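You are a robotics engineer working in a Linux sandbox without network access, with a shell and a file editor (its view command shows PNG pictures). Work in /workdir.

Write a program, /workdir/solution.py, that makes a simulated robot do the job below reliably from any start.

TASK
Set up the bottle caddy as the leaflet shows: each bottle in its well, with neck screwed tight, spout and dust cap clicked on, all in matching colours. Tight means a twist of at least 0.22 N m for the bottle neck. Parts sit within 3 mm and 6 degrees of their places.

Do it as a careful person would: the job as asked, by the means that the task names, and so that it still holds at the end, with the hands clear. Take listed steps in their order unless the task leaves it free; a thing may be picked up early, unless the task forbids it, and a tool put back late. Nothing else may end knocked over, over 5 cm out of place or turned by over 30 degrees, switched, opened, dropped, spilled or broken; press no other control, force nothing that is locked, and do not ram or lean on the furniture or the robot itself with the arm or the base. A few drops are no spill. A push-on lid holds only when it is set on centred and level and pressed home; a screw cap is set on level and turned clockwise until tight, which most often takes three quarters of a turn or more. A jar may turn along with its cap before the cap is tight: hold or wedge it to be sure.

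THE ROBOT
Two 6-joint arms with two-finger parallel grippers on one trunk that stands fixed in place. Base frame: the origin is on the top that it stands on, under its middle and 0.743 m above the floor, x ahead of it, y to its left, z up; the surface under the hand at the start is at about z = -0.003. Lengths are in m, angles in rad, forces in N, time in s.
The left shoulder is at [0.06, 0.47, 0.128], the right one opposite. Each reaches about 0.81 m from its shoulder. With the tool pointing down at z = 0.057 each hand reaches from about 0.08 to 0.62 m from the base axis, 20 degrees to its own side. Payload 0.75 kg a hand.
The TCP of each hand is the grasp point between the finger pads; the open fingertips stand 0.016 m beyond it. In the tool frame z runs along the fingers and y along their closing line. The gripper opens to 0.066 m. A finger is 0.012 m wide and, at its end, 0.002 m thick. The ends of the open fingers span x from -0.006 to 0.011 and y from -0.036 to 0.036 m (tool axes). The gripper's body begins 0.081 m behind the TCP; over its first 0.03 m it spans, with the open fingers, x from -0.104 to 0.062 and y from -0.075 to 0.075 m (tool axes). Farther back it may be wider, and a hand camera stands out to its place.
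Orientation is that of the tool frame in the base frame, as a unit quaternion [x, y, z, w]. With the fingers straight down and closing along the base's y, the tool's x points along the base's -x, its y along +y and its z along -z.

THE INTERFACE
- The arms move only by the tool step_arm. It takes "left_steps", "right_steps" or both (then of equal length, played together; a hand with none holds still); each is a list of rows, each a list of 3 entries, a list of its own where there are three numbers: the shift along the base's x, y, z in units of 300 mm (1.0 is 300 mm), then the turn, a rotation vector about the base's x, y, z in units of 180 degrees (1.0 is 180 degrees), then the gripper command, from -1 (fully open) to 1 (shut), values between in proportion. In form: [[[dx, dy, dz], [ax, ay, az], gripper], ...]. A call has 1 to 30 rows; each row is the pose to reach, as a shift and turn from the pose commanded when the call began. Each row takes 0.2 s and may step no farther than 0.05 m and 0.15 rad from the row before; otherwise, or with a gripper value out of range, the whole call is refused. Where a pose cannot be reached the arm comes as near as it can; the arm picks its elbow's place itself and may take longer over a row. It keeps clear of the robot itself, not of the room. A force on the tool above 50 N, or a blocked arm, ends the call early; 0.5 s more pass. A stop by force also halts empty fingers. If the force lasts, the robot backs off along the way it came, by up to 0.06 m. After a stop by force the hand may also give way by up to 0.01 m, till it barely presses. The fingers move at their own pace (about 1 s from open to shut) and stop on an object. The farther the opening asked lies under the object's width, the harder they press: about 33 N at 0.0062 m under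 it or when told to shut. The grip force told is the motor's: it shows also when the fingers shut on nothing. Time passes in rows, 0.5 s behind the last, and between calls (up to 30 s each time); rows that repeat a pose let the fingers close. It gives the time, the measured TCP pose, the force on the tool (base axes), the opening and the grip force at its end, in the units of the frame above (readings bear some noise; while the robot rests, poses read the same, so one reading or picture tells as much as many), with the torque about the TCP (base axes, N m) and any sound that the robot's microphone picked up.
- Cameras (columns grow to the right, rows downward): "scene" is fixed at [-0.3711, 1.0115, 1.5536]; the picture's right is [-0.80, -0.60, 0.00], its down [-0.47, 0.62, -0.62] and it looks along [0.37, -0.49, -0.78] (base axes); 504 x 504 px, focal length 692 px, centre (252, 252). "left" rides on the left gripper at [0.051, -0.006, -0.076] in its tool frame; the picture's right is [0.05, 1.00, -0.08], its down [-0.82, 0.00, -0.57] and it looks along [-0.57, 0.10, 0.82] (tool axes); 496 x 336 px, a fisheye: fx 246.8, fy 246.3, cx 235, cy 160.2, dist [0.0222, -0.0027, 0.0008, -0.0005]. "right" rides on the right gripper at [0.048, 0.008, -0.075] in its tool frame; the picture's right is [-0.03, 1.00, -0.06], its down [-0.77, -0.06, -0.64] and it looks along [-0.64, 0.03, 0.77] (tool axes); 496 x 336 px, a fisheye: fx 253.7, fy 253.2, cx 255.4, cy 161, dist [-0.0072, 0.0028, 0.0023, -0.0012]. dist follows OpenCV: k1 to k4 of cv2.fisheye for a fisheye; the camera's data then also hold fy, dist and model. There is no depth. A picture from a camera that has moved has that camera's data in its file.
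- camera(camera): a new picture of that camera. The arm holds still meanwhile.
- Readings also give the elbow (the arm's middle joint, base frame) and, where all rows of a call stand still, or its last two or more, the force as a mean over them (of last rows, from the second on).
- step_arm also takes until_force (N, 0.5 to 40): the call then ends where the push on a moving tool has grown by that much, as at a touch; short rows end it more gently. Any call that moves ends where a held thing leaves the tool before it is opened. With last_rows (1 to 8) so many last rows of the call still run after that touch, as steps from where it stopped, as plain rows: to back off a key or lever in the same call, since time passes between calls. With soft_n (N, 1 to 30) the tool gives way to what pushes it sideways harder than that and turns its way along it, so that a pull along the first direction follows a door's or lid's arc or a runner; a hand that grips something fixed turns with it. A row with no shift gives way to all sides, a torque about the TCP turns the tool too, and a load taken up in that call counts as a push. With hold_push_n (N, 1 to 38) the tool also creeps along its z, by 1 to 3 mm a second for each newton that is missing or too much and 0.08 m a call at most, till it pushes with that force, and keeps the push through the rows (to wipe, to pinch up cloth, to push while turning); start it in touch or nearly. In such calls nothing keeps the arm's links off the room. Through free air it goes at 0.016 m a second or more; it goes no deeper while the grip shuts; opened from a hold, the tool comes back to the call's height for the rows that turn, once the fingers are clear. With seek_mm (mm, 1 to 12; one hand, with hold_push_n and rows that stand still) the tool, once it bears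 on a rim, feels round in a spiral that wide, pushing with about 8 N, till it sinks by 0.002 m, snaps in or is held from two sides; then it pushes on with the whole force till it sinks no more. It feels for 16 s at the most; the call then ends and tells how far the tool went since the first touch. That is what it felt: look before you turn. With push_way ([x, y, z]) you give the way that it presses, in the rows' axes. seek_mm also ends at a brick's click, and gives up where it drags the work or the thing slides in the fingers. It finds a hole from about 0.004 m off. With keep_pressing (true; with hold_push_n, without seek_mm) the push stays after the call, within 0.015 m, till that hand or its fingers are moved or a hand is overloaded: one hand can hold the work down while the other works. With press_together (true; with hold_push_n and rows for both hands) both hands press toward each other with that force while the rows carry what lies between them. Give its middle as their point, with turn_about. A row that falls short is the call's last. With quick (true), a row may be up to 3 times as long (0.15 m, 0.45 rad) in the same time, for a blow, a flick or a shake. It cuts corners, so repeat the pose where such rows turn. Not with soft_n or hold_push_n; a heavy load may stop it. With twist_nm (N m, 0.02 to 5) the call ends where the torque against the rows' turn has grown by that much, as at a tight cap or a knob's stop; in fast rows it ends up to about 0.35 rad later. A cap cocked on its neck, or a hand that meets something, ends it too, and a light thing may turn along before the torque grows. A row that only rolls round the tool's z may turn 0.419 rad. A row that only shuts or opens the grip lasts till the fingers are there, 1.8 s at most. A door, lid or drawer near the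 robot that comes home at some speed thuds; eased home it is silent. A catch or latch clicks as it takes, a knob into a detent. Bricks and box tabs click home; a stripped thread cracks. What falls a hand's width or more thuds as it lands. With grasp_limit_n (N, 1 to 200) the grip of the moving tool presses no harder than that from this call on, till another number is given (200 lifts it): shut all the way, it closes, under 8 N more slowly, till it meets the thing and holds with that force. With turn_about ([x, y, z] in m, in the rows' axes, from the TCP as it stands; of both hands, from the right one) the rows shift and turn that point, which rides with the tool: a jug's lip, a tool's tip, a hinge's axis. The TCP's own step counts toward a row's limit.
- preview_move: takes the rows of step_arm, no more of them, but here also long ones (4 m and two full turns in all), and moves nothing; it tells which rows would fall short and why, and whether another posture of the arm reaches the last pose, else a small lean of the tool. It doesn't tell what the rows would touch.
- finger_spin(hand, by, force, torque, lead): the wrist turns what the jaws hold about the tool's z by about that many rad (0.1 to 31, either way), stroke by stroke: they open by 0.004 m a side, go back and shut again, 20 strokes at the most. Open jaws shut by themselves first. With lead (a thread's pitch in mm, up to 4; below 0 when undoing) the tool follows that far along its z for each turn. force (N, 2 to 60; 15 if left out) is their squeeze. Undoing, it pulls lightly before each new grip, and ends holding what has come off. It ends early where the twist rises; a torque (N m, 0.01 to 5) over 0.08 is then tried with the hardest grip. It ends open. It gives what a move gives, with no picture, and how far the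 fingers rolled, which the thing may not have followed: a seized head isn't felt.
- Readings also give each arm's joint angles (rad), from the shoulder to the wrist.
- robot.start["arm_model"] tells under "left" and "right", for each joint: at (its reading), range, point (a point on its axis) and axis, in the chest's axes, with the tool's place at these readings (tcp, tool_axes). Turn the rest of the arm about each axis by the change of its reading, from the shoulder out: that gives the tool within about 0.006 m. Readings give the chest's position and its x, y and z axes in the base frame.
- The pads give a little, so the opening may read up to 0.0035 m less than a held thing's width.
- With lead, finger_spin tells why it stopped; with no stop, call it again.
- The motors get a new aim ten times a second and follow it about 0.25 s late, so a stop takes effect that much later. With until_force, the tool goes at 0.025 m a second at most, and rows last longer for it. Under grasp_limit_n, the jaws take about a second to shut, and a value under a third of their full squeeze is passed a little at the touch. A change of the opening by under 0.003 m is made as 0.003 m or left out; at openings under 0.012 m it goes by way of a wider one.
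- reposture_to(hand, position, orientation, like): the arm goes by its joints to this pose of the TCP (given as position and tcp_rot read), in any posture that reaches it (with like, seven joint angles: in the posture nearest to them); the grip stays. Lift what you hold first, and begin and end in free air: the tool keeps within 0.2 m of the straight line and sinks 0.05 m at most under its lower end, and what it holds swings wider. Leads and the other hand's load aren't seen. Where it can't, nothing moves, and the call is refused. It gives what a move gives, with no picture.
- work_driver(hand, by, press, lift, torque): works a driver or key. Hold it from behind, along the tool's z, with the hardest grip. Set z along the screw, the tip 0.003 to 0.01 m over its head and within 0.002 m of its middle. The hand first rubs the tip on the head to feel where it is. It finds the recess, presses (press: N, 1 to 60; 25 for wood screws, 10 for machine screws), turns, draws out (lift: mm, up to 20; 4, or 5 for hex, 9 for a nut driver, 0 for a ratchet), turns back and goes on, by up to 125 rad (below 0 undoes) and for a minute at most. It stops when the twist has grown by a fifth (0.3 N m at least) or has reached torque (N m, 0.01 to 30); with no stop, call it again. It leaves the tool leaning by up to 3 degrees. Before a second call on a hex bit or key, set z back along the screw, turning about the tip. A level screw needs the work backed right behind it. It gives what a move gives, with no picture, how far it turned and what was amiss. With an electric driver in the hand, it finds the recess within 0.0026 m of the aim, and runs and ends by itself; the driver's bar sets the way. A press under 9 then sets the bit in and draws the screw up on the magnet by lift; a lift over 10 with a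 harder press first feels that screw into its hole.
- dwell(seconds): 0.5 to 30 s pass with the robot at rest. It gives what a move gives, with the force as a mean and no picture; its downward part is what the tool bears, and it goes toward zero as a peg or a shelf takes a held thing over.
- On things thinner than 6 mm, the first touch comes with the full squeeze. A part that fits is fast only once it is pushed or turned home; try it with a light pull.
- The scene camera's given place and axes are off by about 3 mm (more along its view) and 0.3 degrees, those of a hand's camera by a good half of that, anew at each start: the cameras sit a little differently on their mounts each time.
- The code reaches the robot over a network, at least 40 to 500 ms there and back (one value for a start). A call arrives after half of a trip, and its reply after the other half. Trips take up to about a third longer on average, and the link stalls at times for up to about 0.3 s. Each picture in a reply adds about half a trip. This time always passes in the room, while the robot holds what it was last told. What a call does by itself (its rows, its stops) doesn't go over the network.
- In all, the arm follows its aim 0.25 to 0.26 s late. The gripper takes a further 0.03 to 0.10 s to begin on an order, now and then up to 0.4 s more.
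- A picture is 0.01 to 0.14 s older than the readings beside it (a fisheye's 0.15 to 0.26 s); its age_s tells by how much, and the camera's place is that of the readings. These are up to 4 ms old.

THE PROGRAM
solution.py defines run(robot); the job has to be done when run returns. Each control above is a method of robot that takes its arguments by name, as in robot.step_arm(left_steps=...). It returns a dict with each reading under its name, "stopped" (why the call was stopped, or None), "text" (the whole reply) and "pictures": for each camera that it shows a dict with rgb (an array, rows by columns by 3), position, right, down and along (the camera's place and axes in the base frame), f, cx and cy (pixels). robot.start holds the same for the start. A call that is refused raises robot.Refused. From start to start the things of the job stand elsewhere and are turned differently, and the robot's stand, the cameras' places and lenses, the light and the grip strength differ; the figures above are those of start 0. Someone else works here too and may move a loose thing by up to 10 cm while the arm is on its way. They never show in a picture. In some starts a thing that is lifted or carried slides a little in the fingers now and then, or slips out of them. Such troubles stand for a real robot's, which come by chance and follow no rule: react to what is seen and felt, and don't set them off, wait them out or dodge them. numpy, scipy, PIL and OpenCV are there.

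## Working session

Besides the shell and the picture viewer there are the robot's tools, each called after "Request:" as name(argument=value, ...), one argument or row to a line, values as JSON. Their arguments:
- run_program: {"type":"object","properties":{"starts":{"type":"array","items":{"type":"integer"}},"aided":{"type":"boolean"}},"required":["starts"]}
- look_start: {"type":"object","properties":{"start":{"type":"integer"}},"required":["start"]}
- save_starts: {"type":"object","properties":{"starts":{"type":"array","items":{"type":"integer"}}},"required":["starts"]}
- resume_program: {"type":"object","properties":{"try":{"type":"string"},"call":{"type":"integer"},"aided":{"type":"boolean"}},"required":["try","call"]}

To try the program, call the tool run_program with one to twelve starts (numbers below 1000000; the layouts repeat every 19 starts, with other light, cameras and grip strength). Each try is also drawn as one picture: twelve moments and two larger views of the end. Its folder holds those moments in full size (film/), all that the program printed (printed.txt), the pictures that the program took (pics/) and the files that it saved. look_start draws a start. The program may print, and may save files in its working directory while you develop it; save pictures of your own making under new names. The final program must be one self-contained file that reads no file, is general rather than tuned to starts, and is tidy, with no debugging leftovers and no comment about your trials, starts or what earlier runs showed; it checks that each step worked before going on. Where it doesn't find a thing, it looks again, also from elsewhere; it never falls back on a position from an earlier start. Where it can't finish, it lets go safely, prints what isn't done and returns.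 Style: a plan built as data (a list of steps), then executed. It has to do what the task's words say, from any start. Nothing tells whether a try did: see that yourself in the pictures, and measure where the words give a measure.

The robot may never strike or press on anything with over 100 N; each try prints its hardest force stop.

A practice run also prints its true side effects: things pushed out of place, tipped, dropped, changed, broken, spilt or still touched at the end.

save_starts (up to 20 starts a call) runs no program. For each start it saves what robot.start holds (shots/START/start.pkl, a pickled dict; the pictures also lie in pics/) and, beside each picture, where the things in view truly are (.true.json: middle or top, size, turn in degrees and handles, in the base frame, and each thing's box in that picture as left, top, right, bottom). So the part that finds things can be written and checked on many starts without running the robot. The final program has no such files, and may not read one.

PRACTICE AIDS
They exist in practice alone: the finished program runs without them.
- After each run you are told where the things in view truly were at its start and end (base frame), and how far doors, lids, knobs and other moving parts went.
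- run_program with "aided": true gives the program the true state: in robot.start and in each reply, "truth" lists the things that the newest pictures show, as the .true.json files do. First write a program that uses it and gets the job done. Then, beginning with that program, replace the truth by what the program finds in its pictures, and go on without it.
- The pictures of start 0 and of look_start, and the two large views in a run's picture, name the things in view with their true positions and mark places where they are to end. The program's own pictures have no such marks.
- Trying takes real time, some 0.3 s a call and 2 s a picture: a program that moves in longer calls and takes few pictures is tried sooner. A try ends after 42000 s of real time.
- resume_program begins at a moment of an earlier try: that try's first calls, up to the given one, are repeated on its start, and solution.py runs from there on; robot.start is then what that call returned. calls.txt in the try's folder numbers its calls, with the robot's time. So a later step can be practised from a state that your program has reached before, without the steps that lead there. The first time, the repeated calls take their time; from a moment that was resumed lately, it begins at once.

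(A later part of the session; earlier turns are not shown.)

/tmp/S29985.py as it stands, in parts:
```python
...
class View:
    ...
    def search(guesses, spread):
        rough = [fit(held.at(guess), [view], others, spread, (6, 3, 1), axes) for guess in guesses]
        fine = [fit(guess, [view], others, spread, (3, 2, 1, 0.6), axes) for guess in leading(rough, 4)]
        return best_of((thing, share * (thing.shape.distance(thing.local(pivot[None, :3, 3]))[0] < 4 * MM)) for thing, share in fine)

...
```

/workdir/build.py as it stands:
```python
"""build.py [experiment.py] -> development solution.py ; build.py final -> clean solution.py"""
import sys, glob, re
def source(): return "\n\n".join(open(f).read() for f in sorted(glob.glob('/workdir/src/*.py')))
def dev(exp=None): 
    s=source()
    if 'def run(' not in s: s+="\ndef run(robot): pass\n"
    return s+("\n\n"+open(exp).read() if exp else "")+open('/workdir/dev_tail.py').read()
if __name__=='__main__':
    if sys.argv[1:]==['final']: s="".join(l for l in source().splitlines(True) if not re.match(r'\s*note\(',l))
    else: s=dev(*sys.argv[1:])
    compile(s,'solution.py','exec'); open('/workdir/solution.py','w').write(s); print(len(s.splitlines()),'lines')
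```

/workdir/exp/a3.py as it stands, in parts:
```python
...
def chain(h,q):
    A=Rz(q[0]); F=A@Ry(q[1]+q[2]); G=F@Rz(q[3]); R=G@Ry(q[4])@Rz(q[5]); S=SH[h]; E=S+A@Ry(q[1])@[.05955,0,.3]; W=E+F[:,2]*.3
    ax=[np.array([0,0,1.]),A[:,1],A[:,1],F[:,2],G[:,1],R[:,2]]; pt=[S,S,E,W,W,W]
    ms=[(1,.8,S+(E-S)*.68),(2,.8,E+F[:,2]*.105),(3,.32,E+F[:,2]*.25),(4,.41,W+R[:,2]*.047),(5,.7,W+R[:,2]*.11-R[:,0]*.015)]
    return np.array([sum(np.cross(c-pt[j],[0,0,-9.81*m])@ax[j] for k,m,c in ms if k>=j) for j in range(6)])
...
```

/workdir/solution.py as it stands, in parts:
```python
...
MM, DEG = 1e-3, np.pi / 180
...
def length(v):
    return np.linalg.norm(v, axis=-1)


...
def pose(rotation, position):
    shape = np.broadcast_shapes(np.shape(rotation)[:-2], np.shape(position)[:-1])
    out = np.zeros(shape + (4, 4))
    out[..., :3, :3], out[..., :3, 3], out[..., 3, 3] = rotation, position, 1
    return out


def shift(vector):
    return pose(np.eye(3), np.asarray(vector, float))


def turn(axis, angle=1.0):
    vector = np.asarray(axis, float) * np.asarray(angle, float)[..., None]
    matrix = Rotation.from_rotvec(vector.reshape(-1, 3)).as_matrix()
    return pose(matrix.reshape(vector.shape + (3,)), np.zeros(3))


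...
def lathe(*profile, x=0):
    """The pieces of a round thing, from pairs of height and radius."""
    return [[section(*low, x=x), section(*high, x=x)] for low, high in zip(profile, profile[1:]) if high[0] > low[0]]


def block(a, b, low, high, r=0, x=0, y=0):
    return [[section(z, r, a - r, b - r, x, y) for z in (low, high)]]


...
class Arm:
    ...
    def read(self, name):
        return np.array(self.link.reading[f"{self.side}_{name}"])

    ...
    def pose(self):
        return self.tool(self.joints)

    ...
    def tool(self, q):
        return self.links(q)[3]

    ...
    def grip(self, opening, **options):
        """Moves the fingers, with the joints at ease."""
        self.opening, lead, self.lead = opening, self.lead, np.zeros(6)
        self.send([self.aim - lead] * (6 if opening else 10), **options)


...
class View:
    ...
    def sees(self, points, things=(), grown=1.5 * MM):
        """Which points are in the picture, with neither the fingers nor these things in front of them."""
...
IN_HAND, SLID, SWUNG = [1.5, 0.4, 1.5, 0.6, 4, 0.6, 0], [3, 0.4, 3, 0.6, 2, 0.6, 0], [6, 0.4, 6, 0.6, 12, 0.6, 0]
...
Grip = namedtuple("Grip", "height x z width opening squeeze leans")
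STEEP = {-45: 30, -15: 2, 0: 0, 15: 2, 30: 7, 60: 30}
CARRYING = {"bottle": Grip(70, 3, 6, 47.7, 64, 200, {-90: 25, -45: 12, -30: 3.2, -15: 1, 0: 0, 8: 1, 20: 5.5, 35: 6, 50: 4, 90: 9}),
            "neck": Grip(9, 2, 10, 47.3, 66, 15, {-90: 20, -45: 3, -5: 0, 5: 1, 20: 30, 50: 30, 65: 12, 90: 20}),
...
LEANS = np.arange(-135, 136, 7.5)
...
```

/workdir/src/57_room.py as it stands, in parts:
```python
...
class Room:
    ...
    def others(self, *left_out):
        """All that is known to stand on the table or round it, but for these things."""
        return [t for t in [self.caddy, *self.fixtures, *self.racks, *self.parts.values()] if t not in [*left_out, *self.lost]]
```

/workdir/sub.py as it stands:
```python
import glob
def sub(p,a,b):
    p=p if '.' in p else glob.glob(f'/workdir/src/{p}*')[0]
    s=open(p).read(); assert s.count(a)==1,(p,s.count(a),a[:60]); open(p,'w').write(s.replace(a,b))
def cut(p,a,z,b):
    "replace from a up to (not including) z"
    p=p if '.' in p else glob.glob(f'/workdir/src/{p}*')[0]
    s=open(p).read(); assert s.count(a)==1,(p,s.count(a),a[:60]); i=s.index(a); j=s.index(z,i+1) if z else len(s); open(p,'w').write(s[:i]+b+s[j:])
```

View /workdir/v/a.png

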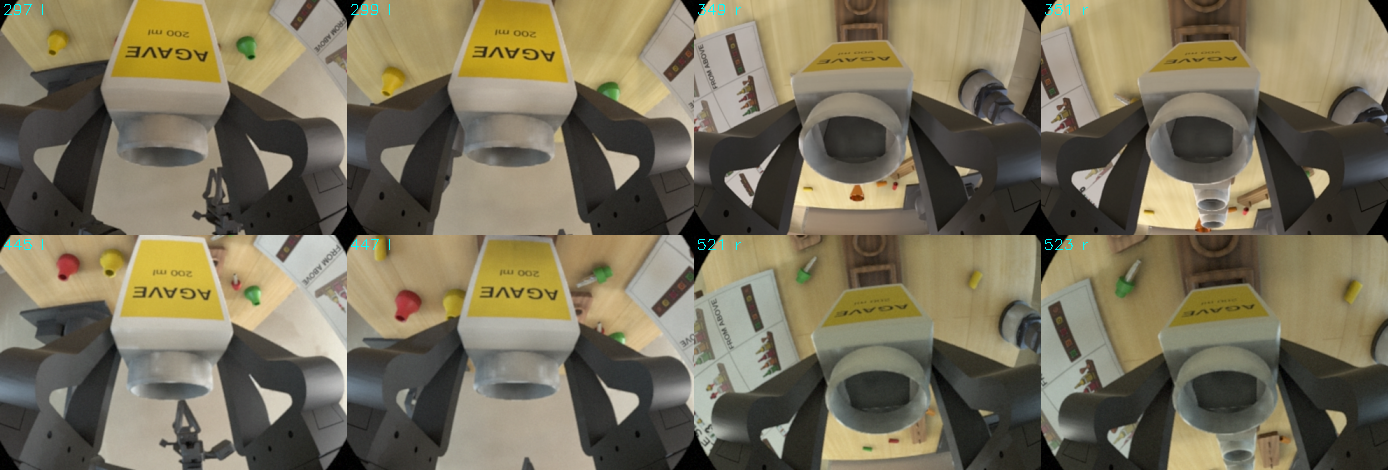

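```bash
cd /workdir && cat > /tmp/a.py <<'E'
import re,glob,collections
D=collections.defaultdict(list)
for f in glob.glob('/workdir/runs/0[34][3568]_*/notes.txt'):
    lean=None
    for l in open(f):
        m=re.search(r'choice (\w+) (bottle|jigger) .* (left|right) (-?\d+)',l)
        if m: lean=(m[2],round(int(m[4])/7.5)*7.5); first=True
        m=re.search(r'refit walnut caddy 1 ([\d.]+)',l)
        if m and lean and first: D[lean].append(float(m[1])); first=False
for k in sorted(D): print(k,len(D[k]),sorted(D[k])[:7])
E
python3 /tmp/a.py
```

```text
('bottle', -30.0) 3 [0.29, 0.36, 0.38]
('bottle', -22.5) 17 [0.0, 0.0, 0.12, 0.15, 0.2, 0.2, 0.24]
('bottle', -15.0) 22 [0.12, 0.18, 0.25, 0.25, 0.28, 0.32, 0.39]
('bottle', -7.5) 19 [0.25, 0.29, 0.32, 0.33, 0.39, 0.4, 0.43]
('bottle', 0.0) 132 [0.28, 0.29, 0.3, 0.32, 0.34, 0.35, 0.36]
('bottle', 7.5) 3 [0.63, 0.64, 0.69]
('bottle', 37.5) 1 [0.65]
('bottle', 45.0) 2 [0.52, 0.71]
('jigger', -45.0) 2 [0.54, 0.61]
('jigger', -37.5) 2 [0.47, 0.54]
('jigger', -30.0) 5 [0.36, 0.38, 0.4, 0.46, 0.46]
('jigger', -22.5) 37 [0.24, 0.3, 0.32, 0.33, 0.35, 0.36, 0.36]
('jigger', -15.0) 2 [0.42, 0.43]
('jigger', -7.5) 1 [0.49]
```

```bash
cd /workdir && cat > /tmp/e.py <<'E'
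from sub import *
sub('65','{-90: 25, -45: 12, -30: 3.2, -15: 1, 0: 0, 8: 1,','{-90: 25, -45: 13, -22: 7, -8: 0.5, 0: 0, 8: 1,')
E
PYTHONPATH=. python3 /tmp/e.py; python3 build.py final; awk '{print length}' solution.py | sort -n | uniq -c | tail -12 | tr '\n' ' '; grep -nE "note\(|snap\(|truly|checkpoint|traceback|pickle|open\(|truth" solution.py; python3 -m pyflakes solution.py 2>&1 | head; sed -n 1,330p solution.py
```

```text
2055 lines
      4 128       3 129       4 130       4 131       2 132       3 133       1 134       4 135       1 136       2 139       1 140       2 142 611:    def push_till_snap(self):
1953:        choice.arm.push_till_snap()
python3.13: No module named pyflakes
"""Sets up the bottle caddy: bottles, necks, spouts, dust caps and the jigger, in the leaflet's order.

The hand cameras first survey the table. Those pictures calibrate the arms and give a model of the
furniture and the parts. Each step of PLAN is then planned in that model, guided by close-up
pictures, and checked before the next one begins.
"""
import itertools
from collections import Counter, namedtuple
from contextlib import suppress
from functools import cached_property

import cv2
import numpy as np
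from numpy.linalg import inv as inverse
from scipy.ndimage import gaussian_filter, maximum_filter
from scipy.optimize import linear_sum_assignment
from scipy.sparse import coo_matrix
from scipy.sparse.csgraph import connected_components, dijkstra
from scipy.spatial import ConvexHull
from scipy.spatial.transform import Rotation

MM, DEG = 1e-3, np.pi / 180
X, Y, Z = np.eye(3)
COLOURS = ("green", "orange", "red", "yellow")


class Setback(Exception):
    """A step did not work out; it may be tried again."""


class Surprise(Setback):
    """Something lies otherwise than the step was planned for, and it is known how."""


MISHAPS = (Setback, ValueError, IndexError, cv2.error)  # the latter arise where pictures show too little to compute with


# ---------------------------------------------------------------- geometry
# A pose is a 4 x 4 matrix; most functions also take stacks of them.

def length(v):
    return np.linalg.norm(v, axis=-1)


def unit(v):
    v = np.asarray(v, float)
    return v / (length(v)[..., None] + 1e-12)


def dot(a, b):
    return np.sum(a * b, axis=-1)


def heading(angle):
    return np.stack([np.cos(angle), np.sin(angle), np.zeros(np.shape(angle))], -1)


def pose(rotation, position):
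    shape = np.broadcast_shapes(np.shape(rotation)[:-2], np.shape(position)[:-1])
    out = np.zeros(shape + (4, 4))
    out[..., :3, :3], out[..., :3, 3], out[..., 3, 3] = rotation, position, 1
    return out


def shift(vector):
    return pose(np.eye(3), np.asarray(vector, float))


def turn(axis, angle=1.0):
    vector = np.asarray(axis, float) * np.asarray(angle, float)[..., None]
    matrix = Rotation.from_rotvec(vector.reshape(-1, 3)).as_matrix()
    return pose(matrix.reshape(vector.shape + (3,)), np.zeros(3))


def frame(z, y, position):
    """The pose whose z axis is z and whose y axis is as near to y as can be."""
    z, y = np.broadcast_arrays(unit(z), y)
    x = unit(np.cross(y, z))
    return pose(np.stack([x, np.cross(z, x), z], -1), position)


def carry(a, points):
    """Points given in the frame a, in the frame that a is given in."""
    return points @ np.swapaxes(a[..., :3, :3], -1, -2) + (a[..., None, :3, 3] if np.ndim(points) > 1 else a[..., :3, 3])


def nudged(a, step):
    """The pose a, shifted and turned along its own axes by a 6-vector."""
    return a @ shift(step[..., :3]) @ turn(step[..., 3:])


def gap(a, b):
    """Shift and rotation vector, in base axes, that lead from pose b to pose a."""
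    spin = a[..., :3, :3] @ np.swapaxes(b[..., :3, :3], -1, -2)
    return a[..., :3, 3] - b[..., :3, 3], Rotation.from_matrix(spin).as_rotvec()


def between(a, b, count):
    """Poses along the straight way from a to b, both included."""
    move, spin = gap(b, a)
    share = np.linspace(0, 1, count)
    return pose(turn(spin, share)[:, :3, :3] @ a[:3, :3], a[:3, 3] + share[:, None] * move)


def solve(residuals, start, spread, scales, noise):
    """Robust Gauss-Newton. Each unknown has a prior of 0 +- spread; residuals gives one row a measurement."""
    x = np.array(start, float)
    for scale in scales:
        miss = residuals(x)
        weight = 1 / (1 + dot(miss, miss) / scale ** 2)[:, None] / noise
        slope = np.stack([((residuals(x + d) - miss) * weight).ravel() / 1e-6 for d in np.eye(len(x)) * 1e-6], 1)
        normal = slope.T @ slope + np.diag(1 / np.square(spread))
        x -= np.linalg.solve(normal, slope.T @ (miss * weight).ravel() + x / np.square(spread))
    return x


# ---------------------------------------------------------------- shapes
# A shape is a set of convex pieces, in mm at the nominal size. A piece runs between two level sections;
# a section is a rounded rectangle: x, y, z of its middle, the straight half sides a, b and the radius r.

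COMPASS = heading(np.arange(24) * 15 * DEG)
FINE_COMPASS, MID_COMPASS = heading((np.arange(73) + [[0], [0.5]]) * 5 * DEG)


def section(z, r=0, a=0, b=0, x=0, y=0):
    return [x, y, z, a, b, r]


def lathe(*profile, x=0):
    """The pieces of a round thing, from pairs of height and radius."""
    return [[section(*low, x=x), section(*high, x=x)] for low, high in zip(profile, profile[1:]) if high[0] > low[0]]


def block(a, b, low, high, r=0, x=0, y=0):
    return [[section(z, r, a - r, b - r, x, y) for z in (low, high)]]


def breadth(sections, ways):
    """How far each section stands out along each level direction."""
    return sections[..., :2] @ ways[:, :2].T + sections[..., 3:5] @ np.abs(ways[:, :2]).T + sections[..., 5:]


def rim(sections, ways):
    """The point of each section that stands out farthest along its direction."""
    return sections[..., :3] + sections[..., 3:] * np.sign(ways) + sections[..., 5:] * ways


def spaced(corners, step):
    """Evenly spaced points along a line through the corners, each with the line's direction."""
    run = np.append(0, np.cumsum(length(np.diff(corners, axis=0))))
    count = max(1, round(run[-1] / step))
    marks = (np.arange(count)[:, None] + [0.5, 0.4, 0.6]) * run[-1] / count
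    points = np.stack([np.interp(marks, run, column) for column in np.transpose(corners)], -1)
    return np.hstack([points[:, 0], unit(points[:, 2] - points[:, 1])])


def entry(planes, eye, rays, grown=0.0):
    """How far each ray runs till it enters each convex piece; infinite where it misses."""
    height, rate = planes[..., :3] @ eye + planes[..., 3] - grown, planes[..., :3] @ rays.T + 1e-12
    reach = -height[..., None] / rate
    near, far = np.where(rate < 0, reach, 0).max(1), np.where(rate > 0, reach, np.inf).min(1)
    return np.where(near < far, near, np.inf)


class Shape:
    """Coloured and plain pieces, and the creases that show besides their outlines."""

    def __init__(self, coloured=(), plain=(), creases=(), step=3.0):
        self.pieces, self.step = np.array([*coloured, *plain], float) * MM, step * MM
        self.folds = np.reshape(creases, (-1, 6)) * MM
        self.coloured = np.arange(len(self.pieces)) < len(coloured)
        low, high = self.pieces[:, 0], self.pieces[:, 1]
        flare = (breadth(high, COMPASS) - breadth(low, COMPASS)) / (high - low)[:, 2:3]
        walls = np.dstack([COMPASS - flare[..., None] * Z, flare * low[:, 2:3] - breadth(low, COMPASS)])
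        ends = [[[0, 0, -1, bottom], [0, 0, 1, -top]] for bottom, top in self.pieces[:, :, 2]]
        self.planes = np.hstack([walls / length(walls[..., :3])[..., None], ends])
        sections = np.unique(self.pieces.reshape(-1, 6), axis=0)
        rings = [spaced(rim(ring, MID_COMPASS), self.step) for ring in [*sections, *self.folds]]
        self.rings, self.creases = np.vstack(rings), sum(len(ring) for ring in rings[len(sections):])
        self.slant = 1 / np.hypot(1, np.abs(flare).max(1))
        self.points = np.vstack([rim(ring, MID_COMPASS[4::9]) for ring in sections])
        self.height, self.radius = sections[:, 2].max(), breadth(sections, COMPASS).max()

    def distance(self, points):
        low, high, z = self.pieces[:, 0], self.pieces[:, 1], points[:, 2:]
        level = low + (high - low) * np.clip((z - low[:, 2]) / (high - low)[:, 2], 0, 1)[..., None]
        out = np.abs(points[:, None, :2] - level[..., :2]) - level[..., 3:5]
        aside = (length(out.clip(0)) + out.max(-1).clip(None, 0) - level[..., 5]) * self.slant
        over = np.maximum(low[:, 2] - z, z - high[:, 2])
        return (np.hypot(aside.clip(0), over.clip(0)) + np.maximum(aside, over).clip(None, 0)).min(1)

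    def edges(self, eye):
        """Points and directions on all lines that may be edges as seen from the eye; the creases come last."""
        low, high = self.pieces[:, 0], self.pieces[:, 1]
        level = low + (high - low) * (eye[2] - low[:, 2:3]) / (high - low)[:, 2:3]
        piece, k = np.nonzero(np.diff(breadth(level, FINE_COMPASS) > FINE_COMPASS @ eye))
        return np.vstack([spaced(ends, self.step) for ends in rim(self.pieces[piece], MID_COMPASS[k, None])] + [self.rings])


WELLS, RING, WELL_FLOOR, WELL_RIM = -150 + 78 * np.arange(4), 155.6, 18.2, 42.3  # along the caddy, and heights
BEHIND_LABEL = 1  # the labels on their fronts make the wells lie this far behind the middle of their outlines
PEGS = (-79.5, -26.5, 26.5, 79.5)
LABELS = [piece for side in (-23.85, 23.85)
          for piece in block(0.1, 21.15, 9, 79.7, x=side) + block(21.15, 0.1, 9, 79.7, y=side)]
SHAPES = {
    "bottle": Shape(LABELS, block(23.85, 23.85, 0, 86.8) + [[section(86.8, 0, 23.85, 23.85), section(93, 0, 19.5, 19.5)]]
                    + lathe((93, 18.9), (106.4, 18.9)), [section(106.4, 17.65)], 4),
    "neck": Shape(lathe((0, 23.6), (16.2, 23.65), (16.2, 22.75), (23, 18.5), (30, 13.3), (36, 11.8), (46.5, 11.2)), [],
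                  [section(46.5, 8.35), section(16.2, 22.95)]),
    "spout": Shape(lathe((0, 7.1), (1, 7.95), (11.6, 7.95), (11.6, 11.8), (22.2, 11.8), (24, 8)),
                   lathe((24, 4.95), (38, 4.8), (53.6, 3.15)), [section(22.2, 11.8), section(53.6, 2.3)], 2),
    "cap": Shape(lathe((0, 8.3), (30.5, 7.45), (33.8, 6.25)), [], [section(33.8, 6.25), section(0, 8.3), section(0, 5.7)], 2),
    "jigger": Shape(lathe((0, 17.9), (34, 7.4), (86, 20.8)), [], [section(86, 20.4)]),
    "caddy": Shape([], block(195, 44.5, 2.2, 16.2, 9) + [[section(16.2, 9, 186, 35.5), section(WELL_FLOOR, 7.5, 186, 35.5)]]
                   + [block(33, 33, WELL_FLOOR, WELL_RIM, x=x)[0] for x in WELLS] + lathe((WELL_FLOOR, 22.6), (29, 22.6), x=RING),
                   [section(WELL_RIM, 0, 33, 33, x) for x in WELLS] + [section(29, r, x=RING) for r in (19.1, 22.6)], 6),
    **{kind: Shape([], block(104, 24.6, 0, 13.5, 6) + [lathe((13.5, r), (top, r), x=x)[0] for x in PEGS],
                   [section(top, 0.7 * r, x=x) for x in PEGS] + [section(13.5, 6, 98, 18.6)], 7)
       for kind, r, top in (("peg rack", 2.6, 28), ("socket rack", 12.3, 21))},
}

# In mm: how high each part's foot ends over the caddy's floor, how deep it then sits in or on what takes it, how
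# much higher it rests till it is fastened, and how far above that and off centre it may be let go. Then how often one
# grip can set it on without its working loose.
Seat = namedtuple("Seat", "height depth loose short play tries")
SEATS = {"bottle": Seat(0, 24.3, 0, 9, 6, 10), "neck": Seat(95, 11.4, 5, 4.5, 3, 4), "spout": Seat(129.2, 12, 1.4, 5, 6, 5),
         "cap": Seat(153, 29.8, 1.4, 9, 8.5, 1), "jigger": Seat(0, 11, 0, 9, 6, 10)}


def stacked(*kinds):
    """These parts, fitted together, as one shape."""
    pieces = np.vstack([SHAPES[kind].pieces / MM + section(SEATS[kind].height) for kind in kinds])
    coloured = np.concatenate([SHAPES[kind].coloured for kind in kinds])
    return Shape(pieces[coloured], pieces[~coloured], SHAPES[kinds[-1]].folds / MM + section(SEATS[kinds[-1]].height))


def squashed(shape, share):
    """A round, coloured shape, pressed oval along y by this share of its width."""
    oval = np.diag([1, 1, 1, 1, 1, 1 - share]) + 0.85 * share * np.outer(np.eye(6)[5], np.eye(6)[3])
    return Shape(shape.pieces / MM @ oval, [], shape.folds / MM @ oval, 2)


BASES = {"neck": SHAPES["bottle"], "spout": stacked("bottle", "neck"), "cap": stacked("bottle", "neck", "spout")}


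class Thing:
    """A shape at a pose. A part has its foot at the origin and its axis along z."""

    def __init__(self, kind, colour, place, size=1.0, shape=None):
        self.kind, self.colour, self.pose, self.size, self.shape = kind, colour, place, size, shape or SHAPES[kind]

    def __str__(self):
        return f"{self.colour} {self.kind}"

    def at(self, place):
        return Thing(self.kind, self.colour, place, self.size, self.shape)

    def local(self, points):
        return carry(inverse(self.pose), points) / self.size

    def world(self, points):
        return carry(self.pose, points * self.size)

    @property
    def is_round(self):
        return self.kind in ("neck", "spout", "cap", "jigger")

    @property
    def height(self):
        return self.shape.height * self.size

    @property
    def axis(self):
        return self.pose[:3, 2]

    @property
    def centre(self):
        return self.pose[:3, 3] + self.axis * self.height / 2

    @property
    def reach(self):
        return np.hypot(self.shape.radius * self.size, self.height / 2)

    @property
    def bottom(self):
        return self.world(self.shape.rings[:, :3])[:, 2].min()

    def spheres(self):
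        """Spheres (x, y, z, radius) that roughly fill a part."""
        radius = min(self.shape.radius, self.shape.height / 2)
        heights = np.linspace(0.7 * radius, self.shape.height - radius, 4)
        return np.column_stack([self.world(np.outer(heights, Z)), np.full(4, radius * self.size)])

    def entry(self, eye, rays, grown=0.0):
        return entry(self.shape.planes, self.local(eye), rays @ self.pose[:3, :3], grown) * self.size

    def lies_under(self, point):
        return self.entry(point, -Z[None]).min() < np.inf


def clearances(points, radii, things, far=0.04):
    """The least gap between each set of spheres and each thing; big spheres keep a margin of their own."""
    count, radii = points.shape[-2], np.broadcast_to(1.15 * radii, points.shape[:-1]).ravel()
    flat, gaps = points.reshape(-1, 3), np.full((len(things), len(radii) // count), far)
    least, most = np.ascontiguousarray([flat.T - radii - far, flat.T + radii + far])
    for thing, own in zip(things, gaps):
        corners = thing.world(thing.shape.points)
        near = np.flatnonzero(least[2] < corners[:, 2].max())
        for k in (1, 0):
            near = near[(least[k, near] < corners[:, k].max()) & (most[k, near] > corners[:, k].min())]
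        if len(near):
            np.minimum.at(own, near // count, thing.shape.distance(thing.local(flat[near])) * thing.size - radii[near])
    return gaps.T.reshape(points.shape[:-2] + (len(things),))


def clearance(points, radii, things, far=0.04):
    return clearances(points, radii, things, far).min(-1)


# ---------------------------------------------------------------- arms

UPPER_ARM, FOREARM, HAND = np.array([0.05955, 0.0, 0.3]), 0.3, 0.19974
FULL_OPENING = 0.066
BRUSH, TOUCH = 7.0, 11.0  # N: upward forces that the joints' friction seldom and never explains
LEVEL_FIRST = np.array([1, 1, 0.45])  # how much a miss along x, y and z counts
JOINT_PLAY = np.array([2.7, 10.8, 6.0, 2.0, 2.4, 3.3]) * 1e-3  # how far friction lets a joint trail its aim
JOINT_DROOP = np.array([0.0, 2.6, 2.1, 17.0, 13.0, 0.0]) * 1e-3  # rad for each N m of the arm's own weight
JOINT_LOW = np.array([-2.6, -1.7, 0.38, -2.95, 0.2, -2.98])
JOINT_HIGH = np.array([2.6, 1.19, 3.0, 2.95, 2.16, 2.98])
```

```bash
cd /workdir && awk 'length>130 {print FILENAME": "FNR": "$0}' src/*.py | grep -v "note(" ; cat > exp/unused.py <<'E'
import ast,re,collections
s=open('/workdir/solution.py').read(); t=ast.parse(s)
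uses=collections.Counter([n.id for n in ast.walk(t) if isinstance(n,ast.Name) and isinstance(n.ctx,ast.Load)]+[n.attr for n in ast.walk(t) if isinstance(n,ast.Attribute) and isinstance(n.ctx,ast.Load)])
for n in ast.walk(t):
    if isinstance(n,(ast.FunctionDef,ast.ClassDef)) and not uses[n.name] and not n.name.startswith('__'): print('def',n.name)
    if isinstance(n,ast.Attribute) and isinstance(n.ctx,ast.Store) and not uses[n.attr]: print('attr',n.attr)
    if isinstance(n,ast.alias) and not uses[n.asname or n.name]: print('import',n.name)
    if isinstance(n,ast.FunctionDef):
        ld={x.id for x in ast.walk(n) if isinstance(x,ast.Name) and isinstance(x.ctx,ast.Load)}
        st={x.id for x in ast.walk(n) if isinstance(x,ast.Name) and isinstance(x.ctx,ast.Store)}|{a.arg for a in n.args.args}
        if st-ld-{'_','self'}: print('local',n.name,st-ld-{'_','self'})
for n in t.body:
    if isinstance(n,ast.Assign):
        for x in ast.walk(n.targets[0]):
            if isinstance(x,ast.Name) and not uses[x.id]: print('const',x.id)
E
python3 exp/unused.py; grep -niE "start|trial|\brun|earlier|debug|todo" solution.py | grep -E '#|"""' | cut -c1-170
```

```text
src/55_parts.py: 4: RESTS = {"bottle": (0, 90, 180), "jigger": (0, 88, 180), "neck": (0, 112, 90, 180), "spout": (90, 107, 71, 0), "cap": (91.5, 0, 180)}
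src/55_parts.py: 146:         return best_of((thing, share * (thing.shape.distance(thing.local(pivot[None, :3, 3]))[0] < 4 * MM)) for thing, share in fine)
src/55_parts.py: 158:         swung = search(np.concatenate([slides, *shift(np.outer([-0.2, 0, 0.2], Z * part.reach))[:, None] @ swings]) @ part.pose, SWUNG)
src/57_room.py: 12: ARM_BASE = block(160, 110, 0, 6, x=-48) + block(60, 55, 0, 80, x=-110) + lathe((0, 106), (24, 106), (24, 86), (100, 86), (175, 72))
src/57_room.py: 75:     right, left = [paper_edge(place @ shift(Z * foot), views, y + way * np.arange(-5, 45) * MM) for y, way in ((low[1], -1), (high[1], 1))]
src/57_room.py: 84:     paper = np.vstack([v.colours(v.project(spots))[v.sees(spots)] for v in views if v.arm is arm and leaflet.local(v.eye)[0] < -0.1])
src/57_room.py: 113:         place, half = find_oblong(picture, middle, np.outer(np.arange(0.9, 1.11, 0.025), plate), (np.arange(-askew, askew + 1, 2) - 90) * DEG)
src/57_room.py: 147:         for middle in glimpses(part, views, others, [self.caddy, *self.racks, *self.fitted])[:search.askew] if search.askew else []:
src/57_room.py: 153:         for middle, places, spread in itertools.chain(*(ways(part, views, others, search) for ways in (self.restings, self.leanings))):
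src/57_room.py: 219:         bottles = sorted((part for part in self.fitted if part.kind == "bottle"), key=lambda part: length(part.centre - views[0].tool[:3, 3]))
src/57_room.py: 248:                 and colour_share(part, [view], self.others(part)) < 0.4 and self.confirm(part, [view], self.others(part))[1] < 0.12]
src/57_room.py: 255:         self.table.pose = frame(np.append(-plane[:2], 1), self.table.pose[:3, 1], np.append(middle, middle @ plane[:2] + plane[2]))
src/57_room.py: 266:             places = nudged(rack.pose, np.vstack([np.zeros(6), np.kron([[1], [-1]], np.diag([0.012, 0.01, 0, 0, 0, 0.1])[[0, 1, 5]])]))
src/65_grips.py: 8: CARRYING = {"bottle": Grip(70, 3, 6, 47.7, 64, 200, {-90: 25, -45: 13, -22: 7, -8: 0.5, 0: 0, 8: 1, 20: 5.5, 35: 6, 50: 4, 90: 9}),
src/65_grips.py: 60:         self.holds = shift(np.array([grip.x, 0, grip.z]) * MM) @ turn(Y, np.pi - LEANS * DEG) @ shift(-Z * grip.height * MM * part.size)
src/65_grips.py: 73:         return self.costs(arm, [self.room.seat(self.part)], holds, rise or (SEATS[self.part.kind].depth + 15) * MM) + unsuited[:, None]
src/65_grips.py: 141:         return [self.best(arm, here, holds, self.costs(arm, here, holds) + way(arm, holds).min((0, 2))[:, None]) for arm in self.arms]
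src/70_handling.py: 101:             part, score = best_of(fit(part.at(guess), [view], others, RELEASED, (7, 4, 2, 1), tool[:3, :3]) for guess in drags @ part.pose)
src/80_job.py: 17:         waiting = min(choice.cost for choice in later.takings(later.fitting, now.holds) + later.takings(later.relaying, now.holds))
src/80_job.py: 46:         below, match = best_of(fit(guess, views, [found, *around[1:]], IN_CADDY, (6, 3, 1)) for guess in guesses[:1 + (part.kind in BASES)])
local fit {'score'}
local glide {'aim'}
local find_rack {'score'}
def insert
def tighten
def click
118:# A shape is a set of convex pieces, in mm at the nominal size. A piece runs between two level sections;
158:    """How far each ray runs till it enters each convex piece; infinite where it misses."""
521:        """Runs the motors through these aims, one row each."""
692:        """How far each ray runs till it meets the camera's own gripper."""
```

```bash
cd /workdir && sed -n 331,630p solution.py
```

```text
# The arm's bulk as spheres (x, y, z, radius), in the frames of its links; a finger's from its inner face.
UPPER_BULK = np.array([[0, 0, 170, 35], [0, 0, 230, 35], [10, 0, 290, 45], [60, 0, 300, 52]]) * MM
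FORE_BULK = np.array([[0, 0, z, 40] for z in (60, 110, 160, 210, 255)]) * MM
HAND_BULK = np.array([[x, y, -93, 18] for x in (-10, 10) for y in (-60, -30, 0, 30, 60)] + [
    [-14, 0, -115, 36], [-92, 0, -115, 34], [-58, 0, -125, 28], [52, 0, -86, 23], [35, 0, -112, 22],
    [0, 0, -150, 38], [0, 0, -195, 42]]) * MM
FINGER_BULK = np.array([[x, 1 + 0.23 * up, 16 - up, 1.2 + 0.21 * up] for up in (1.5, 5, 10, 17, 27, 40, 57, 76)
                        for x in (-1 - 0.22 * up, 8 + 0.13 * up)] + [[x, 37, -63, 15] for x in (-10, 14)]) * MM


def hand_bulk(opening):
    finger = FINGER_BULK + [0, opening / 2, 0, 0]
    return np.vstack([HAND_BULK, finger, finger * [1, -1, 1, 1]])


class Link:
    """The connection to the robot, with its newest readings."""

    def __init__(self, robot):
        self.robot, self.reading = robot, robot.start
        self.workpiece, self.clicked = None, set()  # the part that is worked on, and those that were heard to snap home

    def __call__(self, control, **arguments):
        try:
            reply = getattr(self.robot, control)(**arguments)
        except self.robot.Refused as refusal:
            raise Setback(f"{control} was refused: {refusal}") from refusal
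        if "left_position" in reply:
            self.reading = reply
        if "snap" in reply["text"] and self.workpiece and self.workpiece.kind in ("spout", "cap"):
            self.clicked.add(self.workpiece)
        return reply

    @property
    def snapped(self):
        return self.workpiece in self.clicked


class Arm:
    """One arm. Joint angles and poses are the true ones: the readings plus the calibrated offsets."""

    def __init__(self, link, side):
        self.link, self.side, self.sign = link, side, 1 if side == "left" else -1
        self.shoulder = np.add(link.reading["chest position"], link.reading["arm_model"][side]["point"][1]).round(3)
        self.offset, self.footing = np.zeros(6), np.zeros(3)  # errors of the joint readings and the shoulder's place
        self.opening, self.shunned = FULL_OPENING, []  # shunned are the tool poses at which something went wrong
        self.load = self.hold = self.match = None  # the part in the hand, its pose in the tool frame and that pose's score
        self.span = 0.0  # how wide it was when it was taken
        self.told_mount = inverse(self.read_pose()) @ camera_pose(link.reading["pictures"][side])
        self.mount, self.balance = self.told_mount, np.ones(3, np.float32)
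        self.meant = self.aim = self.joints  # where the arm is to be, and what the motors were told for that
        self.lead, self.trim = np.zeros((2, 6))  # what the aim holds against friction, and against errors seen

    def start_anew(self):
        """Commands the arm to stay where it is, so that the motors' aim is known exactly from here on."""
        self.meant, self.lead, self.trim = self.joints, np.zeros(6), np.zeros(6)
        self.aim = self.aim_for(self.meant)
        told = shift(-self.footing) @ self.tool(self.aim)
        with suppress(Setback):
            self.link("reposture_to", hand=self.side, position=told[:3, 3].tolist(), like=self.read("joint angles").tolist(),
                      orientation=Rotation.from_matrix(told[:3, :3]).as_quat().tolist())

    def read(self, name):
        return np.array(self.link.reading[f"{self.side}_{name}"])

    def read_pose(self):
        return pose(Rotation.from_quat(self.read("tcp_rot")).as_matrix(), self.read("position"))

    def read_joints(self):
        told = np.delete(self.read("joint angles"), 2) * [-self.sign, 1, 1, -self.sign, 1, -self.sign]
        solved = self.joints_for(shift(self.footing) @ self.read_pose())
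        return (told + solved) / 2 if np.abs(told - solved).max() < 0.02 else told

    @property
    def joints(self):
        return self.read_joints() + self.offset

    @property
    def pose(self):
        return self.tool(self.joints)

    @property
    def width(self):
        return float(self.read("gripper_width"))

    @property
    def holds_on(self):
        return self.load is not None and self.width > 4 * MM

    @property
    def has_slipped(self):
        """Whether the fingers have lost their load, or hold it only by a narrower place than at first."""
        return self.load is not None and (self.width < self.span - 5 * MM or not self.holds_on)

    @property
    def support(self):
        return self.read("force")[2]

    @property
    def twist(self):
        """The torque against a clockwise turn of the tool, in N m."""
        return -self.read("moment") @ self.read_pose()[:3, 2]

    def links(self, q):
        """Poses of the upper arm, forearm, wrist and tool."""
        upper = shift(self.shoulder + self.footing) @ turn(Z, q[..., 0]) @ turn(Y, q[..., 1])
        fore = upper @ shift(UPPER_ARM) @ turn(Y, q[..., 2])
        wrist = fore @ shift(Z * FOREARM) @ turn(Z, q[..., 3]) @ turn(Y, q[..., 4])
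        return upper, fore, wrist, wrist @ turn(Z, q[..., 5]) @ shift(Z * HAND)

    def tool(self, q):
        return self.links(q)[3]

    def bulk(self, q, opening, *loads):
        """Middles and radii of the spheres that fill the arm, the hand and what it holds."""
        upper, fore, _, tool = self.links(q)
        parts = [(upper, UPPER_BULK), (fore, FORE_BULK), (tool, np.vstack([hand_bulk(opening), *loads]))]
        return (np.concatenate([carry(link, spheres[:, :3]) for link, spheres in parts], -2),
                np.concatenate([spheres[:, 3] for _, spheres in parts]))

    def joints_for(self, tool):
        """Elbow-up joint angles; out of reach the elbow is straight, which lies beyond its limit."""
        wrist = tool[..., :3, 3] - HAND * tool[..., :3, 2] - self.shoulder - self.footing
        span, upper = length(wrist), length(UPPER_ARM)
        waist = np.arctan2(wrist[..., 1], wrist[..., 0])
        slope = np.arctan2(length(wrist[..., :2]), wrist[..., 2])
        rise = np.arccos(np.clip((upper ** 2 + span ** 2 - FOREARM ** 2) / (2 * upper * span), -1, 1))
        fore = slope + np.arccos(np.clip((FOREARM ** 2 + span ** 2 - upper ** 2) / (2 * FOREARM * span), -1, 1))
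        lean = slope - rise - np.arctan2(UPPER_ARM[0], UPPER_ARM[2])
        m = turn(Y, -fore) @ turn(Z, -waist) @ tool
        return np.stack([waist, lean, fore - lean, np.arctan2(m[..., 1, 2], m[..., 0, 2]),
                         np.arccos(np.clip(m[..., 2, 2], -1, 1)), np.arctan2(m[..., 2, 1], -m[..., 2, 0])], -1)

    def within_reach(self, tool):
        """The pose, drawn toward the shoulder as far as the arm's length demands."""
        wrist = tool[..., :3, 3] - HAND * tool[..., :3, 2] - self.shoulder - self.footing
        return shift(unit(wrist) * (0.6005 - length(wrist)).clip(None, 0)[..., None]) @ tool

    def leeway(self, q):
        """How far, in rad, the joints are from their limits, the wrist from the waist and the hand from the forearm."""
        out = FOREARM * np.sin(q[..., 1] + q[..., 2]) + UPPER_ARM[2] * np.sin(q[..., 1]) + UPPER_ARM[0] * np.cos(q[..., 1])
        fold = np.arccos(-0.73 * np.sin(q[..., 4]) * np.cos(q[..., 5]) - 0.68 * np.cos(q[..., 4]))
        return np.min([(q - JOINT_LOW).min(-1), (JOINT_HIGH - q).min(-1), 4 * (out - 0.1), fold - 0.55], 0)

    def route(self, start, goal, room, margin=15 * MM):
        """A path of joint angles to the goal on which room(q) keeps the margin, or as much as its ends have."""
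        ends, rng = np.array([start, goal]), np.random.default_rng(0)
        cramped, lever = room(ends) - 2 * MM, np.array([0.5, 0.5, 0.4, 0.2, 0.2, 0.1])

        def passable(a, b):
            way = np.linspace(a, b, 3 + int(length((b - a) * lever) / 0.02))
            wanted = (cramped + 0.15 * (length((way[:, None] - ends) * lever) - 0.02).clip(0)).min(1)
            return (room(way) > np.minimum(margin, wanted)).all()

        if passable(*ends):
            return ends[1:]
        lifted = [self.joints_for(shift(Z * lift) @ self.tool(ends)) for lift in (0.04, 0.08, 0.13, 0.2)]
        random = np.linspace(*ends, 240) + rng.normal([0, -0.15, -0.1, 0, 0, 0], 0.25, (240, 6)) * rng.uniform(0.4, 2, (240, 1))
        nodes = np.vstack([*lifted, random])
        nodes = np.vstack([ends, nodes[(self.leeway(nodes) > 0) & (room(nodes) > 1.5 * margin)]])
        cost, checked = length((nodes[:, None] - nodes) * lever) + 0.05, set()
        for _ in range(900):
            before = dijkstra(cost, indices=1, return_predecessors=True)[1]
            way = [0]
            while way[-1] not in (1, -9999):
                way.append(before[way[-1]])
            if way[-1] != 1:
                break
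            for a, b in set(zip(way, way[1:])) - checked:
                if not passable(nodes[a], nodes[b]):
                    cost[a, b] = cost[b, a] = 0
                    cost[[a, b]] *= 1.01
                    break
                checked.add((a, b))
            else:
                return nodes[way[1:]]
        raise Setback(f"the {self.side} arm has no free way")

    def jacobian(self, q, tip):
        """How a point of the tool frame shifts and turns with each joint."""
        return np.hstack(gap(self.tool(q + np.eye(6) * 1e-6) @ shift(tip), self.tool(q) @ shift(tip))).T / 1e-6

    def aim_for(self, q):
        """The aim that holds the arm's weight at these joint angles."""
        upper, fore, _, tool = self.links(q[..., None, :] + np.eye(7, 6) * 1e-6)
        energy = 7.8 * upper[..., 2, :] @ [0.02, 0, 0.2, 1] + 7.4 * fore[..., 2, :] @ [0, 0, 0.17, 1]
        energy += 7.8 * tool[..., 2, :] @ [0, 0, -0.13, 1]
        return q - self.offset + self.trim + JOINT_DROOP * (energy[..., :6] - energy[..., 6:]) / 1e-6

    def send(self, aims, **options):
        """Runs the motors through these aims, one row each."""
        for first in range(0, len(aims), 25):
            batch = np.array(aims[first:first + 25])
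            moves, spins = gap(self.tool(batch), self.tool(self.aim))
            grip = float(np.clip(1 - 2 * self.opening / FULL_OPENING, -1, 1))
            rows = [[(m / 0.3).tolist(), (s / np.pi).tolist(), grip] for m, s in zip(moves, spins)]
            reply = self.link("step_arm", **{f"{self.side}_steps": rows}, **options)
            self.aim = batch[-1]
            if reply["stopped"] or "out of reach" in reply["text"]:
                self.start_anew()
                raise Setback(f"the {self.side} arm did not get there: {reply['stopped'] or 'out of reach'}")

    def check_free(self):
        if self.support > TOUCH + 2:
            self.start_anew()
            raise Setback(f"the {self.side} hand has met something")

    def glide(self, path, pace=1.0, free=True, **options):
        """Follows a path of joint angles, easing in and out, with each aim ahead by the joint's play."""
        path = np.vstack([self.meant, path])
        path = np.vstack([np.linspace(a, b, 2 + int(np.abs(b - a).max() / 0.05))[:-1]
                          for a, b in zip(path, path[1:])] + [path[-1]])
        tools = self.tool(path)
        moves, spins = gap(tools[1:], tools[:-1])
        rows = np.max([length(moves) / 0.036, length(spins) / 0.115, np.abs(np.diff(path, axis=0)).max(1) / 0.18], 0)
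        way = np.append(0, np.cumsum(rows + 1e-9))
        for count in itertools.count(2):
            k = np.arange(count)
            speed = np.minimum(pace, np.minimum(0.35 * (k + 1), 0.04 * 2.2 ** np.minimum(k[::-1], 9)))
            if speed.sum() >= way[-1]:
                break
        marks = np.append(0, np.cumsum(speed)) / speed.sum() * way[-1]
        stops = np.stack([np.interp(marks, way, column) for column in path.T], 1)
        aims = self.aim_for(stops[1:])
        for aim, step in zip(aims, np.diff(stops, axis=0)):
            self.lead = np.clip(self.lead + 4 * step, -JOINT_PLAY, JOINT_PLAY)
            aim += self.lead
        self.meant = path[-1]
        self.send([*aims, aims[-1]], **options)
        if free:
            self.check_free()
            self.trim += 0.4 * (self.meant - self.joints)

    def line(self, goal, pace=0.5, free=True):
        """Takes the tool straight to a pose; free tells that it will touch nothing."""
        path = self.joints_for(between(self.tool(self.meant), self.within_reach(goal), 9))
        if self.leeway(path[1:]).min() < min(-0.1, self.leeway(path[0])) or np.abs(np.diff(path, axis=0)).max() > 0.5:
            raise Setback(f"the {self.side} arm cannot go straight to a pose")
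        self.glide(path[1:], pace, free)

    def mend(self, miss, tip):
        """Moves a point of the tool frame by about this much, with the joints that have least play."""
        ease = np.array([0.4, 0.2, 0.4, 1, 1, 0])
        rates = self.jacobian(self.joints, tip)[:3] * ease * LEVEL_FIRST[:, None]
        wanted = 0.8 * miss.clip(-2.5 * MM, 2.5 * MM) * LEVEL_FIRST
        step = ease * (rates.T @ np.linalg.solve(rates @ rates.T + 1e-3 * np.eye(3), wanted))
        self.trim += step
        self.send([self.aim + step])

    def settle(self, goal, tip=np.zeros(3)):
        """Goes to a nearby pose, then works off what is left at the tip."""
        goal = self.within_reach(goal)
        self.line(goal, 0.3)
        for _ in range(3):
            miss = carry(goal, tip) - carry(self.pose, tip)
            if length(miss * LEVEL_FIRST) < 0.9 * MM:
                break
            self.mend(miss, tip)
            self.check_free()

    def lower(self, goal, guided=np.inf):
        """Lowers the tool in short steps to a pose, or till it rests lightly on something.

        Down to the height over that pose from which the load is guided, its drift to the side is worked off.
        """
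        asked, above = (self.tool(self.meant) - goal)[2, 3], (self.pose - goal)[2, 3]
        while above > MM and not self.link.snapped and self.support < TOUCH:
            for _ in range(2 if above > guided and self.support < BRUSH else 0):
                drift = ((self.pose - goal) @ self.hold)[:3, 3] * [1, 1, 0]
                if length(drift) > 1.2 * MM:
                    self.mend(-drift, self.hold[:3, 3])
            asked -= np.clip(above, 2 * MM, 4 * MM)
            self.line(shift(Z * asked) @ goal, 0.15, free=False)
            before, above = above, (self.pose - goal)[2, 3]
            if above - asked > (2.5 * MM if self.support > BRUSH else 8 * MM if before - above < 1.5 * MM else 20 * MM):
                break
        for eased in asked + np.array([0.8, 1.8, 3, 5]) * MM:
            if self.support > BRUSH:
                self.line(shift(Z * eased) @ goal, 0.15, free=False)

    def push_till_snap(self):
        """Bears down harder and harder, keeping the tool over the same spot, and then eases off."""
        start = self.tool(self.meant)
        for _ in range(25):
            sunk = (start - self.pose)[2, 3]
            if self.link.snapped or sunk > 14 * MM or length(self.read("force")) > 43:
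                break
            self.send([self.aim + self.joints_for(shift(-Z * (sunk + 3.5 * MM)) @ start) - self.joints])
        self.send(np.linspace(self.aim, self.aim_for(self.joints), 4))
        self.meant, self.lead = self.joints, np.zeros(6)

    def grip(self, opening, **options):
        """Moves the fingers, with the joints at ease."""
        self.opening, lead, self.lead = opening, self.lead, np.zeros(6)
        self.send([self.aim - lead] * (6 if opening else 10), **options)


# ---------------------------------------------------------------- pictures

def wedge(*levels):
```

```bash
cd /workdir && grep -n -B6 -A6 "def find_rack" src/57_room.py | sed -n 7,14p | cut -c1-150; sed -n 257,272p src/57_room.py; cp solution.py /tmp/before.py; cat > /tmp/e.py <<'E'
from sub import *
def br(f,a,b,n): sub(f,a+' '+b,a+'\n'+' '*n+b)
br('55','"neck": (0, 112, 90, 180),','"spout"',9)
br('55','[0] < 4 * MM))','for thing, share in fine)',23)
br('55','[:, None] @ swings])','@ part.pose, SWUNG)',23)
sub('57','ARM_BASE = block(160, 110, 0, 6, x=-48) + block(60, 55, 0, 80, x=-110) + lathe((0, 106), (24, 106), (24, 86), (100, 86), (175, 72))',
 'ARM_BASE = (block(160, 110, 0, 6, x=-48) + block(60, 55, 0, 80, x=-110)\n            + lathe((0, 106), (24, 106), (24, 86), (100, 86), (175, 72)))')
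br('57','np.arange(-5, 45) * MM)','for y, way in',19)
br('57','[v.sees(spots)]','for v in views if v.arm is arm',23)
br('57','np.outer(np.arange(0.9, 1.11, 0.025), plate),','(np.arange(-askew',34)
br('57','itertools.chain(*(ways(part, views, others, search)','for ways in',56)
br('57','if part.kind == "bottle"),','key=lambda part: length(part.centre - views',25)
br('57','self.others(part)) < 0.4','and self.confirm',16)
br('57','self.table.pose[:3, 1],','np.append(middle, middle',32)
br('65','Grip(70, 3, 6, 47.7, 64, 200,','{-90',27)
sub('65','''self.holds = shift(np.array([grip.x, 0, grip.z]) * MM) @ turn(Y, np.pi - LEANS * DEG) @ shift(-Z * grip.height * MM * part.size)''',
'''self.holds = (shift(np.array([grip.x, 0, grip.z]) * MM) @ turn(Y, np.pi - LEANS * DEG)
                      @ shift(-Z * grip.height * MM * part.size))''')
br('65','.min((0, 2))[:, None])','for arm in self.arms]',16)
br('70','(7, 4, 2, 1), tool[:3, :3])','for guess in drags',34)
br('80','IN_CADDY, (6, 3, 1))','for guess in guesses[:1',31)
E
PYTHONPATH=. python3 /tmp/e.py; python3 build.py final; python3 -c "
import ast;print(ast.dump(ast.parse(open('/tmp/before.py').read()))==ast.dump(ast.parse(open('/workdir/solution.py').read())))"
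```

```text
257:    def find_rack(self, kind, side, picture, views):
258-        allowed = clearance(GRID[:, :, None] + Z * 9 * MM, np.zeros(1), self.others()) > 7 * MM
259-        allowed &= (GRID[..., 1] * side > 0) & (np.abs(self.table.local(GRID)[..., :2]) < [0.39, 0.59]).all(-1)
260-        plate = breadth(SHAPES[kind].pieces[0, 0], np.array([X, Y])) * self.caddy.size
261-        places = [find_oblong(picture, allowed, [plate], angles)[0] for angles in np.arange(0, 180, 3).reshape(6, -1) * DEG]
262-        for _ in range(4):
263-            racks = [Thing(kind, "beech", pose(p[:3, :3], self.on_table(p[:3, 3])), self.caddy.size) for p in places]
    def find_rack(self, kind, side, picture, views):
        allowed = clearance(GRID[:, :, None] + Z * 9 * MM, np.zeros(1), self.others()) > 7 * MM
        allowed &= (GRID[..., 1] * side > 0) & (np.abs(self.table.local(GRID)[..., :2]) < [0.39, 0.59]).all(-1)
        plate = breadth(SHAPES[kind].pieces[0, 0], np.array([X, Y])) * self.caddy.size
        places = [find_oblong(picture, allowed, [plate], angles)[0] for angles in np.arange(0, 180, 3).reshape(6, -1) * DEG]
        for _ in range(4):
            racks = [Thing(kind, "beech", pose(p[:3, :3], self.on_table(p[:3, 3])), self.caddy.size) for p in places]
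            rack, score = best_of(fit(rack, nearest(views, rack.centre, [], 7), self.others(), FLAT, (9, 5, 2)) for rack in racks)
            note(kind, score, rack.centre)
            places = nudged(rack.pose, np.vstack([np.zeros(6), np.kron([[1], [-1]], np.diag([0.012, 0.01, 0, 0, 0, 0.1])[[0, 1, 5]])]))
        return rack

    def read_labels(self, views):
        """Where along the caddy each colour's well is, by the labels on their fronts."""
        front = np.array([[x, -34.6, z] for x in np.arange(-24, 25, 3) for z in (21, 25, 29, 33)])
        match = np.zeros((4, 4))
2071 lines
True
```

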